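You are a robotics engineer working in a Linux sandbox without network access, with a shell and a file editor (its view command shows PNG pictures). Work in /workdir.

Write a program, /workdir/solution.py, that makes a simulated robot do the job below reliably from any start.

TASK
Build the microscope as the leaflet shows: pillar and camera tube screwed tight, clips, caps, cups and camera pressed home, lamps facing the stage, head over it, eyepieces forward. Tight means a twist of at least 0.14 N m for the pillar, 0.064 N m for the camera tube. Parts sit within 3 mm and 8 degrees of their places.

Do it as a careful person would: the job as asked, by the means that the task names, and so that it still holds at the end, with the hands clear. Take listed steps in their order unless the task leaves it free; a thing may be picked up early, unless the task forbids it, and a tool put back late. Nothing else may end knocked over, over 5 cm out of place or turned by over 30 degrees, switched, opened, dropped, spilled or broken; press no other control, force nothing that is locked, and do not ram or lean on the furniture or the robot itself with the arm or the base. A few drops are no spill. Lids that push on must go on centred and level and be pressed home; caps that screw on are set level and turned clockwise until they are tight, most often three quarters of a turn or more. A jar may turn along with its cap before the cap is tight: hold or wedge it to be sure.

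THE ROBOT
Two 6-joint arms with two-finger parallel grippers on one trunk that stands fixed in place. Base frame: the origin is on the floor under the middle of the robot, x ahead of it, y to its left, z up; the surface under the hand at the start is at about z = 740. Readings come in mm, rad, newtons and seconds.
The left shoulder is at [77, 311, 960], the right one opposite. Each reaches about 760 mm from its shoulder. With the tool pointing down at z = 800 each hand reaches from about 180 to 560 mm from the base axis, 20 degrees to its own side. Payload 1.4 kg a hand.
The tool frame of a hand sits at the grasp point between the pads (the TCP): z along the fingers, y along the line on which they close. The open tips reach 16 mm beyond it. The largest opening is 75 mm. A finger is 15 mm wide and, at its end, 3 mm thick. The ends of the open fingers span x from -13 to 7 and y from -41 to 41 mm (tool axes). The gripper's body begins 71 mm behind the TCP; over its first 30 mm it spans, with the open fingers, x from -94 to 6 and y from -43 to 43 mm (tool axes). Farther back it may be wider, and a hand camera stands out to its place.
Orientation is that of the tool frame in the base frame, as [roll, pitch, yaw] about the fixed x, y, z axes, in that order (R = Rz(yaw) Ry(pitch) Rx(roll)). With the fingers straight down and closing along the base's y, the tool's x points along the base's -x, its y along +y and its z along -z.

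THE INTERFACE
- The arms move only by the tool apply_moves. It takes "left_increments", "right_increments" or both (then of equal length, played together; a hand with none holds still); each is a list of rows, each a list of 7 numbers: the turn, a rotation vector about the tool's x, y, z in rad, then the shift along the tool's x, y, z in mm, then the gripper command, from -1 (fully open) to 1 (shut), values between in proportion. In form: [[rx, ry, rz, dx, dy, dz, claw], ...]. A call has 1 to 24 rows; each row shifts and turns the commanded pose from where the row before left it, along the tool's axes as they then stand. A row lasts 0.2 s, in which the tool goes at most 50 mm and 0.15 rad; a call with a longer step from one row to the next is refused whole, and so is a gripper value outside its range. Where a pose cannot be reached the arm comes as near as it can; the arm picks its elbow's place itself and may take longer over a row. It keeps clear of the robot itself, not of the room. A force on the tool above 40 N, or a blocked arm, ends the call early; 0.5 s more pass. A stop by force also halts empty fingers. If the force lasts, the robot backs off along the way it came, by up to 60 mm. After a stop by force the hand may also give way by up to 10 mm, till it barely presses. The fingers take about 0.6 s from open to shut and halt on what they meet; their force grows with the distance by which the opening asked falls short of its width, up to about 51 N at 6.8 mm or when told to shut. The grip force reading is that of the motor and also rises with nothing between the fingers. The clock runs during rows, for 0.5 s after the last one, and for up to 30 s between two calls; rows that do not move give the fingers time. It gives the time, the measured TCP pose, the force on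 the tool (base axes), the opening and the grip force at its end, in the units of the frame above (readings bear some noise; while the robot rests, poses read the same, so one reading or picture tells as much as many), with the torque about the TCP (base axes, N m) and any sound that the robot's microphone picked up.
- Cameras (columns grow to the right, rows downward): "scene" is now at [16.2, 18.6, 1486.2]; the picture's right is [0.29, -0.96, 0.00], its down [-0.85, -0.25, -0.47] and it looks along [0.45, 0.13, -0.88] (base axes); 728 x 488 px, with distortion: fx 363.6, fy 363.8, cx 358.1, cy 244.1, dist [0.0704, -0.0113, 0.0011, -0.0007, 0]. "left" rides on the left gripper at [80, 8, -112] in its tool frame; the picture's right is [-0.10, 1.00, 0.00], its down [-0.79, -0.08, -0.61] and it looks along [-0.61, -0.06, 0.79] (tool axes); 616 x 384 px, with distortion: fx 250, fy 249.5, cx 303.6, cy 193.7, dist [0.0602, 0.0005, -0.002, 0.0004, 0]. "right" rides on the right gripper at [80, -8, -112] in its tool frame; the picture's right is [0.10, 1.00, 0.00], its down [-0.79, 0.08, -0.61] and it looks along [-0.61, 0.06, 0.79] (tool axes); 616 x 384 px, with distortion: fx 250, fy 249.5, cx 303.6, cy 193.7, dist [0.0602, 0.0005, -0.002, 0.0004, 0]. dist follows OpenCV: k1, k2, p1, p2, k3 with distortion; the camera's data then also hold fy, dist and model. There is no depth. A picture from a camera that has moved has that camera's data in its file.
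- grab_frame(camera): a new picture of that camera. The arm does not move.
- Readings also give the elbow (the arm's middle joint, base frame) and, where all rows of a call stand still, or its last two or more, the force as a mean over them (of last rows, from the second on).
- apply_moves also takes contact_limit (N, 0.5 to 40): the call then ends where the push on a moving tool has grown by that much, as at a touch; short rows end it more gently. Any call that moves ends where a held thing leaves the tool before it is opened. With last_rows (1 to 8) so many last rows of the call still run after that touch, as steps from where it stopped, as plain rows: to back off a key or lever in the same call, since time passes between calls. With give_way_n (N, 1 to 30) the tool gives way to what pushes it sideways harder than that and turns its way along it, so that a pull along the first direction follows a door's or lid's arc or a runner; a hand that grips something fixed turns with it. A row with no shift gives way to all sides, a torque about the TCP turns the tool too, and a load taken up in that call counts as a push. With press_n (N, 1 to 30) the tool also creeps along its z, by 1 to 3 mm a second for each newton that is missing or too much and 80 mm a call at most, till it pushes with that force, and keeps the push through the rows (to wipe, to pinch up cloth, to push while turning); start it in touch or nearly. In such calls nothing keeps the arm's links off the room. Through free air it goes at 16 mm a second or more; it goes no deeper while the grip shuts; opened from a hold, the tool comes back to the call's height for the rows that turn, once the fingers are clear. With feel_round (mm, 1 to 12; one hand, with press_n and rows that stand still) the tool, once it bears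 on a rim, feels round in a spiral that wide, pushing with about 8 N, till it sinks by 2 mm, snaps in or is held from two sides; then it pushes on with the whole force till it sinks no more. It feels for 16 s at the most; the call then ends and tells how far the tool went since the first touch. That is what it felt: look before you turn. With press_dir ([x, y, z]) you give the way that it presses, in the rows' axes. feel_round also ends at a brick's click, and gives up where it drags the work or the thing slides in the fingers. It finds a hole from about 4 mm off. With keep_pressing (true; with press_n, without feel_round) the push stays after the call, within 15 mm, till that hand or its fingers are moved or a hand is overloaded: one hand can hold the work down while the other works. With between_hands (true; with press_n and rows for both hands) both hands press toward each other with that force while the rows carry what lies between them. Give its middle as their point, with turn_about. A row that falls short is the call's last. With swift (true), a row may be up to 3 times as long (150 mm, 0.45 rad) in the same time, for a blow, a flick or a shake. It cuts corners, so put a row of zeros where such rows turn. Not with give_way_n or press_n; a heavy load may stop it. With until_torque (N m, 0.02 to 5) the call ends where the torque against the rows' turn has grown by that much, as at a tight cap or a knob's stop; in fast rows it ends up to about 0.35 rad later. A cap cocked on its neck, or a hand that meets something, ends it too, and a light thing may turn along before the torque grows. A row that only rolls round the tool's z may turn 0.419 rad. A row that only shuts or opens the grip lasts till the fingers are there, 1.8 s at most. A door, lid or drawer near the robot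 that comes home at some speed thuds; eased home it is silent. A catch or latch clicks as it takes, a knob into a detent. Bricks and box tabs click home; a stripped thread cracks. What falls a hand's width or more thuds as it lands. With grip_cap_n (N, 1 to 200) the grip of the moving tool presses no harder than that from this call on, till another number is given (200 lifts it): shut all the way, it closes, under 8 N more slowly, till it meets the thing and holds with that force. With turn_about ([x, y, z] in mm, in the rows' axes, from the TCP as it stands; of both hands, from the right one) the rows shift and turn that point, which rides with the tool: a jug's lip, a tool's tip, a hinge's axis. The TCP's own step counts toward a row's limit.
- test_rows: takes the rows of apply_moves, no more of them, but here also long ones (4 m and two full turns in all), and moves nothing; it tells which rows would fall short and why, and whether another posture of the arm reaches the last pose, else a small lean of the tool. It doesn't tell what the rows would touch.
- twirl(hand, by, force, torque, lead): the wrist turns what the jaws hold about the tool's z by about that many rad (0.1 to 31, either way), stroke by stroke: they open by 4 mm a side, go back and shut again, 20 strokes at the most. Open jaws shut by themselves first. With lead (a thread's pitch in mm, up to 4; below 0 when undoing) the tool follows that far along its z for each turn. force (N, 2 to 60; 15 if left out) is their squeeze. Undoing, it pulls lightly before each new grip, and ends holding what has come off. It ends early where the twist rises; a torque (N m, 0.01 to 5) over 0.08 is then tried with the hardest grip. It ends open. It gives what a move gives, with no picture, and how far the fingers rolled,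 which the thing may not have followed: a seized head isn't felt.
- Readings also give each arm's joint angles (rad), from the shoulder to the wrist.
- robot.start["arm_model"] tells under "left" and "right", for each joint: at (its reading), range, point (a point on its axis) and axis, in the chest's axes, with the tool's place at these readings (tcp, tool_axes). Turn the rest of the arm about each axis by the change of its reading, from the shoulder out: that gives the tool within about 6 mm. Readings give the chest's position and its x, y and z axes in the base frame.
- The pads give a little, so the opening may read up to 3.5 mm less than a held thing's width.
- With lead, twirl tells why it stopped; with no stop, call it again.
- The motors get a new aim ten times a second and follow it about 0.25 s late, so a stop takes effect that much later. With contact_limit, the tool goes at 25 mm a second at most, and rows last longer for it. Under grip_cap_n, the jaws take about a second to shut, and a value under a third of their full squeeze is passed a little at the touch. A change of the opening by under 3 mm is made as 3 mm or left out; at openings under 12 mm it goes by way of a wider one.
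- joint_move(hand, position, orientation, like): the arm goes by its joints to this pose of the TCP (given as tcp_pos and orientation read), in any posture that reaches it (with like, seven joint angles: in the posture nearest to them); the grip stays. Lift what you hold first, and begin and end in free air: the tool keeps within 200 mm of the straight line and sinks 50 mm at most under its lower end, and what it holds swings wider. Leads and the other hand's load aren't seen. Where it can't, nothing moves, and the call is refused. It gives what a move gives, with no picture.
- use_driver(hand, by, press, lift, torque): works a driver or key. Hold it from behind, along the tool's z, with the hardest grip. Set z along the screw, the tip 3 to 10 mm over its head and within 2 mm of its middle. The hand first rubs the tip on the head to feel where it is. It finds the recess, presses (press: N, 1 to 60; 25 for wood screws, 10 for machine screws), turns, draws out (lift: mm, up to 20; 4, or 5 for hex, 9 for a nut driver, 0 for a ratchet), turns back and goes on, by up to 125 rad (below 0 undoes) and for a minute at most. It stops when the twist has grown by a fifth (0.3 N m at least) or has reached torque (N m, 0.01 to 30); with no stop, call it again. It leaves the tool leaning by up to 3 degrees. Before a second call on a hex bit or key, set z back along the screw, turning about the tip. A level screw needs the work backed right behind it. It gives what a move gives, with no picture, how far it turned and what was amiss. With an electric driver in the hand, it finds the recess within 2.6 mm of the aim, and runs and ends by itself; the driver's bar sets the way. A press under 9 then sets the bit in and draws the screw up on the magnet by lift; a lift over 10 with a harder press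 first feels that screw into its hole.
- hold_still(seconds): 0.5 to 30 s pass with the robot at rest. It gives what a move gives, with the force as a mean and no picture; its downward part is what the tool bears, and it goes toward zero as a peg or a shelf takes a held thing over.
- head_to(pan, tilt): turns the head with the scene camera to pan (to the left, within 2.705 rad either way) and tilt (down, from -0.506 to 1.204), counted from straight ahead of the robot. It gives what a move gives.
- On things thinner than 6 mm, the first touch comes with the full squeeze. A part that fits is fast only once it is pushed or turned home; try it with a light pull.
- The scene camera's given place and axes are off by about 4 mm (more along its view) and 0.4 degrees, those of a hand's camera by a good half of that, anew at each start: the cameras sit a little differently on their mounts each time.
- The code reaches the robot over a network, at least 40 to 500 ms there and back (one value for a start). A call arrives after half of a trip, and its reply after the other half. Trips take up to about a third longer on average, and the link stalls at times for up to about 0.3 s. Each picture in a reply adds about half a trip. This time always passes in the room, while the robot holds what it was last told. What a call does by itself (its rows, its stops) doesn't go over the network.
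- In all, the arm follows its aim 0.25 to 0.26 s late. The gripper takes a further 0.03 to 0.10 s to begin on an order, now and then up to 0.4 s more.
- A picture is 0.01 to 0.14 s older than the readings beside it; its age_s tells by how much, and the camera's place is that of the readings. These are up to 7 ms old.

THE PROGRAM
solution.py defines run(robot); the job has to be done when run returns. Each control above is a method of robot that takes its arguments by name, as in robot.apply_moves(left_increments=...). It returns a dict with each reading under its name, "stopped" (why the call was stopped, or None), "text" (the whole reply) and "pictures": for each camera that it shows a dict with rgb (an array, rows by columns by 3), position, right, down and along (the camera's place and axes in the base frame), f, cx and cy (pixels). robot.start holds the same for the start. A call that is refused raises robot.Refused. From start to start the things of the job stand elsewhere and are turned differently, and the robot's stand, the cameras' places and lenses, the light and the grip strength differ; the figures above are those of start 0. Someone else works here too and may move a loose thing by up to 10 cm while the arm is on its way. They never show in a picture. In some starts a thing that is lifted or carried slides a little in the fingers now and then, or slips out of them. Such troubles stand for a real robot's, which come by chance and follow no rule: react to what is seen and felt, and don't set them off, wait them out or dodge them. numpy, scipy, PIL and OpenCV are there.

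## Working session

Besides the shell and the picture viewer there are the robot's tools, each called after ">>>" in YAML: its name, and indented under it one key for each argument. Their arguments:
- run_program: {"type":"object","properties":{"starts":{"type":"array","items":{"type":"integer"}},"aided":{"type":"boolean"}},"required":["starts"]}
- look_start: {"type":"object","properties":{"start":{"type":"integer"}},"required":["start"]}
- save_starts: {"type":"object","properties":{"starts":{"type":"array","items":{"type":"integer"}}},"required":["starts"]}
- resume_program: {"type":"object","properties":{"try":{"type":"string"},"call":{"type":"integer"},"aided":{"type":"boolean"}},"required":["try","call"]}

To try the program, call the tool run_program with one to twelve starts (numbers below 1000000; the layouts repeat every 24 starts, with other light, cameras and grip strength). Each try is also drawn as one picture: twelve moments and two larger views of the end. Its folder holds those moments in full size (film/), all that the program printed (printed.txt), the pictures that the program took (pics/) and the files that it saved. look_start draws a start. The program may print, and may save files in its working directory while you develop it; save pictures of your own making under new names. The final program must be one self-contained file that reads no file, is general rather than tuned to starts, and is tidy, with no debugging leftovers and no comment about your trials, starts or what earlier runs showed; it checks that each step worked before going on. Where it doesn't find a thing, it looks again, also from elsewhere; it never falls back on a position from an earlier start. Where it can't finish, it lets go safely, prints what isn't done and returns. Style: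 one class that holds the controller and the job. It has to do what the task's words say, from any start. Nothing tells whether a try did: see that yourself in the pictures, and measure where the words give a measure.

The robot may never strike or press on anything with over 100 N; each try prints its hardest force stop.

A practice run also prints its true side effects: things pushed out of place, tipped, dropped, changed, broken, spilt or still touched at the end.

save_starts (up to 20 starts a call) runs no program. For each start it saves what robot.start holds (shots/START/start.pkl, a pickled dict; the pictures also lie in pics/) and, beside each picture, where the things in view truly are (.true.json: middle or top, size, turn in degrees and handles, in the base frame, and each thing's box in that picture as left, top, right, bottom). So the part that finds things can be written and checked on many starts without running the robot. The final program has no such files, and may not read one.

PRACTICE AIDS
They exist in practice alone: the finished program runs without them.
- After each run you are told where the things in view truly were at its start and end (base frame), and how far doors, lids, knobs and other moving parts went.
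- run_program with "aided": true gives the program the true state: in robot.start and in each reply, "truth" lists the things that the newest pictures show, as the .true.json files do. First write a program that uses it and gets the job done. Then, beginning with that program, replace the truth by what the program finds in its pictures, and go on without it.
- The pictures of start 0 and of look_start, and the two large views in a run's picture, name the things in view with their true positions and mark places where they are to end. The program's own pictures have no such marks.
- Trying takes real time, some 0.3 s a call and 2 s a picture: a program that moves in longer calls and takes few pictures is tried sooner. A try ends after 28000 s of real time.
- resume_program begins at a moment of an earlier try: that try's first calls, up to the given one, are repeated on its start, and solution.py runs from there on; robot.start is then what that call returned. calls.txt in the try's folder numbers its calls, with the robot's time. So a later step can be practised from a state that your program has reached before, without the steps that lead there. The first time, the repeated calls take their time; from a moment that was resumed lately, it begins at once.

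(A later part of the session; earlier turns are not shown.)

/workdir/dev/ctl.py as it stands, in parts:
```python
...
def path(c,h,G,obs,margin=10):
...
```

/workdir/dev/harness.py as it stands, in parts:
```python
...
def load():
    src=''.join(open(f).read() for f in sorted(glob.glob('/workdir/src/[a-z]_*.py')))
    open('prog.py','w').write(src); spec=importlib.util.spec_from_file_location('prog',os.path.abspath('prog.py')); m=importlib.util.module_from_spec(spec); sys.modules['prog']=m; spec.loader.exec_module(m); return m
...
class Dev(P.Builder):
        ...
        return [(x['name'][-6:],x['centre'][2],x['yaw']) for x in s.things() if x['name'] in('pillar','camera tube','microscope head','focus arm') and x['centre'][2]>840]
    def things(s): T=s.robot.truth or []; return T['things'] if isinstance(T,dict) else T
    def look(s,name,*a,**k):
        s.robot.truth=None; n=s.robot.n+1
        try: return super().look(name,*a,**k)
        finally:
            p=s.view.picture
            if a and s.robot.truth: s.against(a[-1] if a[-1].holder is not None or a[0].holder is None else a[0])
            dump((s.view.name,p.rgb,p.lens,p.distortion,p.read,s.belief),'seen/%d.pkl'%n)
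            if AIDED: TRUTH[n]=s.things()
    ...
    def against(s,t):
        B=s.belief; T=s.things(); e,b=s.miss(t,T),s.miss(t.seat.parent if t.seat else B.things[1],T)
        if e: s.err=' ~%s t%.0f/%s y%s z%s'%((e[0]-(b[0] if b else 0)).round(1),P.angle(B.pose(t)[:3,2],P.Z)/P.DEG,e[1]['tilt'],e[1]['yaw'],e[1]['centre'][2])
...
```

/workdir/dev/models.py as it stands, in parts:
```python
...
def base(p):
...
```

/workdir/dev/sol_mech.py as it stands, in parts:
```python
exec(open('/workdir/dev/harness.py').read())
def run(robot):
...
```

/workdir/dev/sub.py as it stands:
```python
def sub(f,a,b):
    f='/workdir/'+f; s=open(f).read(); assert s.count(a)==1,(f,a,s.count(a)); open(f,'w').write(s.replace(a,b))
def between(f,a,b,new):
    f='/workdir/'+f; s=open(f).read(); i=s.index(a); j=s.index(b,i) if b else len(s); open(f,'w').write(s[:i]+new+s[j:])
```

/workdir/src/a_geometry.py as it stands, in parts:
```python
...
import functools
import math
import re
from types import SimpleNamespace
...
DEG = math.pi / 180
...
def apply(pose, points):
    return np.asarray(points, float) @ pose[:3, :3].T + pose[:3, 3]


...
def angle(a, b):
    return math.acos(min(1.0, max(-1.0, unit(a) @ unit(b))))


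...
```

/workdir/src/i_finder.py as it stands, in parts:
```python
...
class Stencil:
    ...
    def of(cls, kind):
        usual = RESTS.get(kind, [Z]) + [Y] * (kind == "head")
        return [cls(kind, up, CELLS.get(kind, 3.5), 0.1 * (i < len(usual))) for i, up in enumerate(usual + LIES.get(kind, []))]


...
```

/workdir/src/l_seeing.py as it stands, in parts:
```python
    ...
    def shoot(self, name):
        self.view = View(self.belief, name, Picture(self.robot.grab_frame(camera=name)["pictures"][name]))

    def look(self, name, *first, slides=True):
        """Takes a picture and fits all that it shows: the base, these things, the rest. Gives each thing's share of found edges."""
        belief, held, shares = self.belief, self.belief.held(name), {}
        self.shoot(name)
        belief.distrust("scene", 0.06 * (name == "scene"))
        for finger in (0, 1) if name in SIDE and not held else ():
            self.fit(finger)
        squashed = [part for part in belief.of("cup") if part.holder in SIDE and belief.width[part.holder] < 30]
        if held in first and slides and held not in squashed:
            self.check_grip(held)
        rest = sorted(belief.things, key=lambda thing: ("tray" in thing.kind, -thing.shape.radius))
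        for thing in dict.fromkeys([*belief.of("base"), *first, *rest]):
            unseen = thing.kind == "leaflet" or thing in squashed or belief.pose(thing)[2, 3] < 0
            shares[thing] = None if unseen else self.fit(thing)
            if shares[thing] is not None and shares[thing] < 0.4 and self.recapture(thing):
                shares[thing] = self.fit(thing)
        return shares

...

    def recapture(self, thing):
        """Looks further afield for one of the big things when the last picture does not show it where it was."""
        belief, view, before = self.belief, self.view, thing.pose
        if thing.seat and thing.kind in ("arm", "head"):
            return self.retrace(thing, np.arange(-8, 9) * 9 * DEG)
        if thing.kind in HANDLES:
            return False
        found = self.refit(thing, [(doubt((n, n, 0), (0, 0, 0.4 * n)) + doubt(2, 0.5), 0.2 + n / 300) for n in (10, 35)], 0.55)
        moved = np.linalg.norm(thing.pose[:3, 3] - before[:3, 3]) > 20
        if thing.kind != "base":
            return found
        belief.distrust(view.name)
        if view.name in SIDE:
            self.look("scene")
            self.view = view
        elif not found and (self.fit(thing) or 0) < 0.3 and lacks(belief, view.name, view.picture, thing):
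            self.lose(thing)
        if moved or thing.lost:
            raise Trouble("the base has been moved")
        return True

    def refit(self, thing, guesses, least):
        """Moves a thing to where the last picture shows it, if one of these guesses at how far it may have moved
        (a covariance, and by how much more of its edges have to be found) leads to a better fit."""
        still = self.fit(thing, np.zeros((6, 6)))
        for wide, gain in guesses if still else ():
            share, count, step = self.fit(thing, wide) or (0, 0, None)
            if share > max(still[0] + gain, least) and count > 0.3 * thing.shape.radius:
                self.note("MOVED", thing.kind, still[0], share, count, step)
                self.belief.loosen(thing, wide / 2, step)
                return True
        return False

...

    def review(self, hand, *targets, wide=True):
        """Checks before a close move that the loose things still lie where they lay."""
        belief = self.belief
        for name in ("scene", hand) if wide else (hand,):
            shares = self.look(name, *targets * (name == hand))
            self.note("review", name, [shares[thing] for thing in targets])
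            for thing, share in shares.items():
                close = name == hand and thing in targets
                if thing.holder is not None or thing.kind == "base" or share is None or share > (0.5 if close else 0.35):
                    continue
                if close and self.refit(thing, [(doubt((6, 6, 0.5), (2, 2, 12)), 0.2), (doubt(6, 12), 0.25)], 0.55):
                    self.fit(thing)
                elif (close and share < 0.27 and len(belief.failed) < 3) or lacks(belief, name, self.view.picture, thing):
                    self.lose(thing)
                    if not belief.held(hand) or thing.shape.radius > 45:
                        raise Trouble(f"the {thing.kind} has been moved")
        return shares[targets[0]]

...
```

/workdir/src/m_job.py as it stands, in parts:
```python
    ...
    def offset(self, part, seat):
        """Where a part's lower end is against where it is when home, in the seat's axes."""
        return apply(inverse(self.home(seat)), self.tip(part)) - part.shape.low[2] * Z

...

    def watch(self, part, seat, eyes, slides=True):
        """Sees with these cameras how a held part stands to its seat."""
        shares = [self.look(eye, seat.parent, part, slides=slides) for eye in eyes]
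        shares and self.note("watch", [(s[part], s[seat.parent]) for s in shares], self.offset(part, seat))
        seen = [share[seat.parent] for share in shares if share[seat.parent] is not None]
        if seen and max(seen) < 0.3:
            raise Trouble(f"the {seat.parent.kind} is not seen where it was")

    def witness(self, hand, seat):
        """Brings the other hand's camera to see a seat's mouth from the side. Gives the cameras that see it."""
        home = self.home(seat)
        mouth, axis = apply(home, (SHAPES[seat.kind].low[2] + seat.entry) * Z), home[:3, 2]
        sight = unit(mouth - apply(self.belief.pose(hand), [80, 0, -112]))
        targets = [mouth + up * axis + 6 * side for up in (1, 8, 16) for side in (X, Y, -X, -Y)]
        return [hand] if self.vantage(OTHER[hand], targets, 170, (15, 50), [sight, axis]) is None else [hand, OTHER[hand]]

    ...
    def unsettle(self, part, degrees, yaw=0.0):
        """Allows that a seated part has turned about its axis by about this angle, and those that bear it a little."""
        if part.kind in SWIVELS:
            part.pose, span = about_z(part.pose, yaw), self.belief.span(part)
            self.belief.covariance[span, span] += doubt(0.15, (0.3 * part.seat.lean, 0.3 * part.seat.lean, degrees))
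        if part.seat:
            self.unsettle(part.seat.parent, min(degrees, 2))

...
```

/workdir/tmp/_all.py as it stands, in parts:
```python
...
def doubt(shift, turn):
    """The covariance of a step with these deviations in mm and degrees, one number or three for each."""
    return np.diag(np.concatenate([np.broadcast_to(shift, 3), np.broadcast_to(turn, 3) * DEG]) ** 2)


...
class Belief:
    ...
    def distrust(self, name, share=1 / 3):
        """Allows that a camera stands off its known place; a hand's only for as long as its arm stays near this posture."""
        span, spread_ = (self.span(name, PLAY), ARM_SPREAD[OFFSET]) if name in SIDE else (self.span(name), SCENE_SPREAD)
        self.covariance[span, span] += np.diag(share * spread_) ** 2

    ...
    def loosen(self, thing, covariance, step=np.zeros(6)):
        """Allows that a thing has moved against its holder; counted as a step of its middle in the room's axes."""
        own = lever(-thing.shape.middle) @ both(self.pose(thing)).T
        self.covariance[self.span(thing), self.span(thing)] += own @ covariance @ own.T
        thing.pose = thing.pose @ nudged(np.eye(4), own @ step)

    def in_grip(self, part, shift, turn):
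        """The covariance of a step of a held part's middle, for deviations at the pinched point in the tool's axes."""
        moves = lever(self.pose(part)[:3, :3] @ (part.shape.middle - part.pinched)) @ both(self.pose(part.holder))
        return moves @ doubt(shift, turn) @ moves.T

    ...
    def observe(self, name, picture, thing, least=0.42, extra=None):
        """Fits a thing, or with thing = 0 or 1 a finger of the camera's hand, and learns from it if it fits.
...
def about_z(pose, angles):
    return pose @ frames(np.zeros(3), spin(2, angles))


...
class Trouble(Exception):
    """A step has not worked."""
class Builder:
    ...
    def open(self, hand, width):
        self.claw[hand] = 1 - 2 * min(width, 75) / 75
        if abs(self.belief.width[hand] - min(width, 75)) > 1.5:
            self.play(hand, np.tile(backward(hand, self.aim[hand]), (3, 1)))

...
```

View /workdir/tmp/m.png

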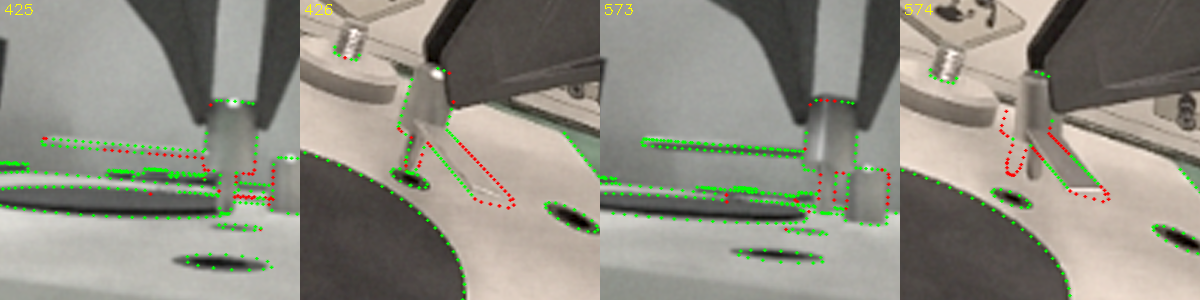

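```bash
cd /workdir/dev; grep -n "class View" -A12 ../src/i_finder.py | head -20; python - <<'EOF'
from sub import *
between('src/l_seeing.py','    def look(self','    def recapture(','''    def look(self, name, *first, but=None):
        """Takes a picture and fits all that it shows: the base, these things, the rest. Gives each thing's share of found edges."""
        belief, held, shares = self.belief, self.belief.held(name), {}
        self.shoot(name)
        belief.distrust("scene", 0.06 * (name == "scene"))
        for finger in (0, 1) if name in SIDE and not held else ():
            self.fit(finger)
        if held in first:
            self.check_grip(held, [self.view])
        rest = sorted(belief.things, key=lambda thing: ("tray" in thing.kind, -thing.shape.radius))
        for thing in dict.fromkeys([*belief.of("base"), *first, *rest]):
            shares[thing] = None if thing is but or thing.kind == "leaflet" or belief.pose(thing)[2, 3] < 0 else self.fit(thing)
            if shares[thing] is not None and shares[thing] < 0.4 and self.recapture(thing):
                shares[thing] = self.fit(thing)
        return shares

    def fit(self, thing, extra=None, view=None):
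        view, squashed = view or self.view, thing in self.belief.of("cup") and self.belief.width.get(thing.holder, 75) < 30
        return None if squashed else self.belief.observe(view.name, view.picture, thing, extra=extra)

    def support(self, things, views, extra):
        """How many edges of these things the views show, if each may be off by a step of that covariance; and of how many."""
        fits = [fit for thing in things for view in views if (fit := self.fit(thing, extra, view))]
        return sum(count for _, count, _ in fits), sum(count / max(share, 0.01) for share, count, _ in fits)

''')
between('src/l_seeing.py','    def refit(self','    def review(','''    def refit(self, thing, guesses, least, views=None):
        """Moves a thing to where the last picture or these views show it, if one of these guesses at how far it may have
        moved (a covariance, and by how much more of its edges have to be found) leads to a better fit."""
        belief, pose, views, best = self.belief, thing.pose, views or [self.view], (0,)
        found, sought = self.support([thing], views, doubt(0, 0))
        for (wide, gain), view in itertools.product(guesses if sought else (), views):
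            fit = self.fit(thing, wide, view)
            if fit:
                belief.loosen(thing, doubt(0, 0), fit[2])
                count, total = self.support([thing], views, wide / 100)
                thing.pose, share = pose, count / max(total, 1)
                if share - gain > max(found / sought, least - gain, best[0]) and count > 0.3 * thing.shape.radius:
                    best = share - gain, wide, fit[2]
        if best[0]:
            self.note("MOVED", thing.kind, found / sought, best[0], best[2])
            belief.loosen(thing, best[1] / 2, best[2])
        return best[0] > 0

    def retrace(self, part, yaws):
        """Turns a seated part by the one of these angles at which the last picture shows it, with what it bears,
        clearly better than as it is. Tells whether there is such an angle."""
        pose, merits = part.pose, []
        for yaw in (0, *yaws):
            part.pose = about_z(pose, yaw)
            borne = [thing for thing in self.belief.things if thing.holder is part]
            found, sought = np.add(self.support([part], [self.view], doubt(1, (0.3, 0.3, 4))),
                                   self.support(borne, [self.view], doubt(1 + 0.05 * part.shape.radius, (0.3, 0.3, 4))))
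            merits.append(found / (sought + 0.2 * part.shape.radius))
            if merits[0] > 0.6:
                break
        part.pose, best = pose, np.argmax(merits)
        self.note("retrace", part.kind, merits[0], merits[best], (0, *yaws)[best] / DEG)
        if merits[best] > max(merits[0] + 0.15, 0.5):
            self.unsettle(part, 5, yaws[best - 1])
        elif merits[0] > 0.5:
            self.unsettle(part, 4)
        return merits[best] > 0.5

    def check_grip(self, part, views):
        """Follows a held part if these views show that it has slid or turned between the pads."""
        belief, small = self.belief, part.shape.radius < 45
        belief.loosen(part, belief.in_grip(part, (0.2, 0.05, 0.2), (0.25, 0.25 + 1.5 * (part.kind == "clip"), 0.25)))
        self.refit(part, [(belief.in_grip(part, (shift, 0.2, shift), (0.5, turn + 4 * small, 0.5)), gain)
                          for shift, turn, gain in ((0.7, 6, 0.07), (2, 4, 0.1), (6, 12, 0.15))], 0.55, views)

''')
sub('src/a_geometry.py','import math\n','import itertools\nimport math\n')
between('src/m_job.py','    def watch(self','    def witness(','''    def watch(self, part, seat, eyes, slides=True):
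        """Sees with these cameras how a held part stands to its seat."""
        views, seen = [], []
        for eye in eyes:
            seen.append(self.look(eye, seat.parent, but=part)[seat.parent])
            views.append(self.view)
        if slides and views:
            self.check_grip(part, views)
        shares = [self.fit(part, None, view) for view in views]
        views and self.note("watch", shares, seen, self.offset(part, seat), self.spy_on(part))
        if max((share for share in seen if share is not None), default=1) < 0.3:
            raise Trouble(f"the {seat.parent.kind} is not seen where it was")

''')
sub('dev/harness.py','    def things(s):','''    def spy_on(s,part):
        if s.robot.truth: s.against(part)
        return ''
    def things(s):''')
EOF
cat > t52.py <<'EOF'
"replay watches of held clips with the two-view grip check"
from show import *
import re
class Fake(Builder):
    def __init__(s,B): s.belief=B; s.ev=[]
    def note(s,*w): s.ev.append('%s %.2f>%.2f'%(w[0],w[2],w[3]))
kind=sys.argv[1]; E=[]
for run in sorted(glob.glob('/workdir/runs/035_start*')):
    T=pickle.load(open(run+'/truth.pkl','rb')); carry=None
    for l in open(run+'/log.txt'):
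        if ' grasp ' in l: carry=None
        if ' watch ((' not in l or l.count('(')<3: continue
        n=int(l.split()[0]); name,p,B=seen(run,n); part=next((t for t in B.things if t.holder in SIDE),None)
        if part is None or part.kind!=kind or n not in T or not os.path.exists(f'{run}/seen/{n-1}.pkl'): continue
        name0,p0,_=seen(run,n-1); F=Fake(B); views=[SimpleNamespace(name=name0,picture=p0),SimpleNamespace(name=name,picture=p)]
        c=[x for x in T[n]+T.get(n-1,[]) if kind in x['name']]; b=[x for x in T[n]+T.get(n-1,[]) if 'base' in x['name']]
        if not c or not b: continue
        def err():
            m=apply(B.pose(part),part.shape.middle); x=min(c,key=lambda x:np.linalg.norm(m-x['centre'])); base=B.of('base')[0]
            return m-x['centre']-(apply(B.pose(base),base.shape.middle)-b[0]['centre']),angle(B.pose(part)[:3,2],Z)/DEG,x['tilt']
        e0=err()
        for _ in range(2):
            F.check_grip(part,views); sh=[F.fit(part,None,v) for v in views]
        e1=err(); E.append([np.linalg.norm(e0[0]),np.linalg.norm(e1[0]),abs(e0[1]-e0[2]),abs(e1[1]-e1[2])])
        if F.ev or max(E[-1][2:])>3 or max(E[-1][:2])>2.5: print(run[-7:],n,'err %.1f>%.1f tilt %.0f>%.0f true %.0f'%(*E[-1][:2],e0[1],e1[1],e0[2]),[s and round(s,2) for s in sh],F.ev)
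print(len(E),np.median(E,0),np.mean(E,0))
EOF
python t52.py clip 2>&1 | tail -50
```

```text
55:class View:
56-    """A picture with the arms as they stood, to be set against what is known."""
57-
58-    def __init__(self, belief, name, picture):
59-        self.name, self.picture, self.arms = name, picture, belief.arms()
60-        green = greenish(picture.smooth[::4, ::4])
61-        if green.sum() > 150 or name not in belief.greens:
62-            belief.greens[name] = np.median(picture.smooth[::4, ::4][green], 0) if green.any() else COLOURS[MAT]
63-        self.green = belief.greens[name]
64-
65-    def prepare(self, belief):
66-        """Draws all that is known into the picture, freed of distortion."""
67-        picture = self.picture
start10 639 err 1.8>1.9 tilt 1>1 true 19 [np.float64(0.67), np.float64(0.34)] []
start10 723 err 0.5>0.4 tilt 0>0 true 4 [np.float64(0.68), np.float64(0.76)] []
start11 220 err 3.1>3.4 tilt 2>2 true 8 [np.float64(0.63), np.float64(0.59)] []
start11 226 err 3.4>4.2 tilt 1>1 true 11 [np.float64(0.64), np.float64(0.48)] []
start14 265 err 3.7>3.6 tilt 1>1 true 6 [np.float64(0.74), np.float64(0.46)] []
start14 296 err 3.1>4.2 tilt 0>13 true 5 [np.float64(0.69), np.float64(0.46)] ['MOVED 0.42>0.51']
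start15 237 err 5.4>5.0 tilt 0>1 true 6 [np.float64(0.72), np.float64(0.39)] []
start15 271 err 6.6>7.2 tilt 0>3 true 9 [np.float64(0.74), np.float64(0.3)] []
start15 340 err 1.1>1.0 tilt 4>7 true 8 [np.float64(0.58), np.float64(0.6)] []
start19 424 err 1.9>1.7 tilt 1>1 true 4 [np.float64(0.61), np.float64(0.71)] []
start19 529 err 2.4>2.5 tilt 0>2 true 2 [np.float64(0.75), np.float64(0.42)] []
start20 426 err 1.1>1.0 tilt 1>3 true 4 [np.float64(0.65), np.float64(0.7)] []
start20 526 err 3.0>3.1 tilt 2>2 true 7 [np.float64(0.53), np.float64(0.54)] []
start20 551 err 2.7>1.7 tilt 1>2 true 3 [np.float64(0.75), np.float64(0.36)] ['MOVED 0.43>0.43']
start21 386 err 1.3>1.3 tilt 2>7 true 2 [np.float64(0.6), np.float64(0.62)] []
start22 473 err 0.4>0.7 tilt 1>6 true 1 [np.float64(0.59), np.float64(0.54)] []
start23 321 err 6.8>6.7 tilt 1>2 true 1 [np.float64(0.68), np.float64(0.35)] []
start23 340 err 7.2>7.5 tilt 1>1 true 1 [None, np.float64(0.48)] []
start23 363 err 6.7>1.3 tilt 0>2 true 1 [np.float64(0.62), np.float64(0.68)] ['MOVED 0.35>0.47', 'MOVED 0.53>0.54']
start23 373 err 7.7>1.7 tilt 1>3 true 1 [np.float64(0.63), np.float64(0.67)] ['MOVED 0.26>0.53']
start23 379 err 13.8>13.9 tilt 2>2 true 2 [np.float64(0.56), np.float64(0.29)] []
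start23 386 err 14.2>14.2 tilt 1>1 true 3 [None, np.float64(0.35)] []
start23 403 err 14.1>14.1 tilt 1>1 true 1 [None, np.float64(0.36)] []
start23 417 err 13.1>13.1 tilt 1>1 true 0 [None, np.float64(0.33)] []
start23 423 err 13.2>13.2 tilt 2>2 true 2 [np.float64(0.23), np.float64(0.14)] []
start23 441 err 13.3>13.3 tilt 0>0 true 1 [None, np.float64(0.3)] []
start23 463 err 13.9>17.9 tilt 1>34 true 2 [None, np.float64(0.62)] ['MOVED 0.22>0.54']
start23 484 err 13.8>13.8 tilt 1>1 true 2 [None, np.float64(0.26)] []
start23 490 err 12.5>9.0 tilt 2>5 true 3 [np.float64(0.59), np.float64(0.54)] ['MOVED 0.09>0.43']
start23 508 err 12.9>12.9 tilt 1>1 true 3 [None, np.float64(0.32)] []
start23 519 err 13.4>13.6 tilt 1>16 true 5 [0.0, np.float64(0.31)] ['MOVED 0.27>0.49']
start23 541 err 12.7>12.7 tilt 1>1 true 6 [None, np.float64(0.36)] []
start23 545 err 12.1>12.1 tilt 2>2 true 6 [np.float64(0.3), np.float64(0.11)] []
start23 560 err 12.6>12.6 tilt 1>1 true 7 [None, np.float64(0.38)] []
start23 581 err 12.7>12.0 tilt 1>11 true 8 [0.0, np.float64(0.37)] ['MOVED 0.36>0.45']
_start4 512 err 6.9>6.9 tilt 3>6 true 8 [None, np.float64(0.78)] []
_start4 548 err 7.1>7.0 tilt 1>1 true 5 [np.float64(0.81), np.float64(0.77)] []
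_start4 556 err 8.0>8.2 tilt 0>1 true 4 [np.float64(0.72), np.float64(0.64)] []
_start5 292 err 3.7>1.3 tilt 0>4 true 1 [None, np.float64(0.57)] ['MOVED 0.29>0.49']
_start5 329 err 3.4>9.8 tilt 1>4 true 0 [None, np.float64(0.69)] ['MOVED 0.31>0.53']
_start5 374 err 4.0>1.4 tilt 1>8 true 2 [None, np.float64(0.62)] ['MOVED 0.38>0.52']
_start5 404 err 3.3>3.0 tilt 1>5 true 4 [np.float64(0.76), np.float64(0.8)] ['MOVED 0.31>0.73']
_start9 306 err 0.7>0.8 tilt 0>2 true 7 [np.float64(0.47), np.float64(0.63)] []
_start9 366 err 0.8>0.6 tilt 1>2 true 9 [np.float64(0.63), np.float64(0.62)] []
_start9 423 err 1.2>1.0 tilt 0>4 true 14 [np.float64(0.58), np.float64(0.65)] []
_start9 458 err 0.9>1.1 tilt 2>4 true 14 [np.float64(0.37), np.float64(0.56)] []
_start9 482 err 1.0>1.2 tilt 2>4 true 14 [np.float64(0.39), np.float64(0.56)] []
_start9 489 err 1.4>1.3 tilt 2>4 true 14 [np.float64(0.37), np.float64(0.58)] []
_start9 631 err 1.0>1.0 tilt 1>2 true 4 [np.float64(0.01), np.float64(0.51)] []
79 [1.56 1.41 2.23 2.16] [4.35 4.23 3.37 3.63]
```

```bash
cd /workdir/dev; i=0; for a in "9 422 423" "15 236 237" "4 547 548" "11 225 226"; do set -- $a; S=330 C=4 python show.py 035_start$1 "$2:clip*.75" "$3:clip*.75" >/dev/null; cp ../tmp/m.png ../tmp/m$i.png; i=$((i+1)); done; python -c "
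import cv2,numpy as np
m=[cv2.imread('/workdir/tmp/m%d.png'%i) for i in range(4)]
cv2.imwrite('/workdir/tmp/m.png',np.vstack([np.hstack(m[:2]),np.hstack(m[2:])]))"; sed -n '/^def align/,$p' ../src/d_picture.py
```

```text
def align(picture, camera, scene, index, prior):
    """Fits a thing's edges, given the covariance of its pose against the camera.

    Gives the step to where it is seen, the information in the picture about that step with its gradient,
    and the share and the number of its edges that were found; None if too little of it is in view."""
    shape, start = scene[index]
    scene, step, stiff = list(scene), np.zeros(6), np.linalg.inv(prior)
    edges = Edges(picture, camera, scene, index)
    if edges.count < 14:
        return None
    slopes = edges.motion(camera, start)[1]
    doubt = math.sqrt(np.percentile(((slopes @ prior) * slopes).sum(1), 85))
    if doubt > 1.7:
        edges.measure(min(round(3 * doubt) + 2, 45))
        step = search(edges, slopes, prior)
    for spreads in ([(2.5, 1.8, 1.3)] if doubt > 4 else []) + [(1.6, 1.2, 0.9, 0.8)]:
        if step.any():
            scene[index] = shape, nudged(start, step)
            edges = Edges(picture, camera, scene, index)
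            if edges.count < 14:
                return step, np.zeros((6, 6)), np.zeros(6), 0.0, 0.0
        edges.measure(round(3 * spreads[0]))
        for width in spreads:
            moves, slopes = edges.motion(camera, nudged(start, step))
            found, weight = edges.match(moves, width)
            information = slopes.T @ (slopes * weight[:, None]) / width ** 2
            gradient = slopes.T @ (weight * (found - moves)) / width ** 2 + information @ step
            step = np.linalg.solve(stiff + information, gradient)
    return step, information, gradient, weight.sum() / edges.weight.sum(), weight.sum()
```

View /workdir/tmp/m.png

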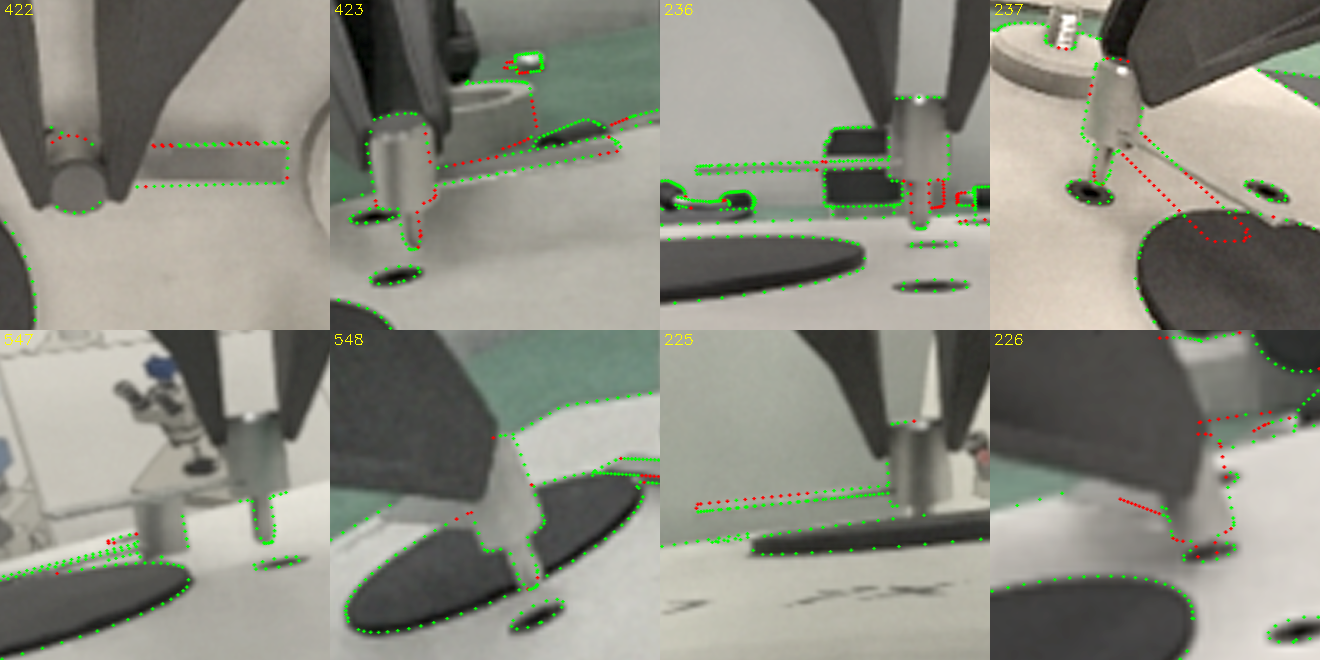

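```bash
cd /workdir; wc -l src/*.py; cat dev/cfg.py
```

```text
   105 src/a_geometry.py
   185 src/b_shapes.py
    95 src/c_parts.py
   190 src/d_picture.py
   130 src/e_kinematics.py
   243 src/f_belief.py
   146 src/g_grips.py
   341 src/h_space.py
   331 src/i_finder.py
   269 src/k_control.py
   224 src/l_seeing.py
   599 src/m_job.py
  2858 total
LIMIT=80
```

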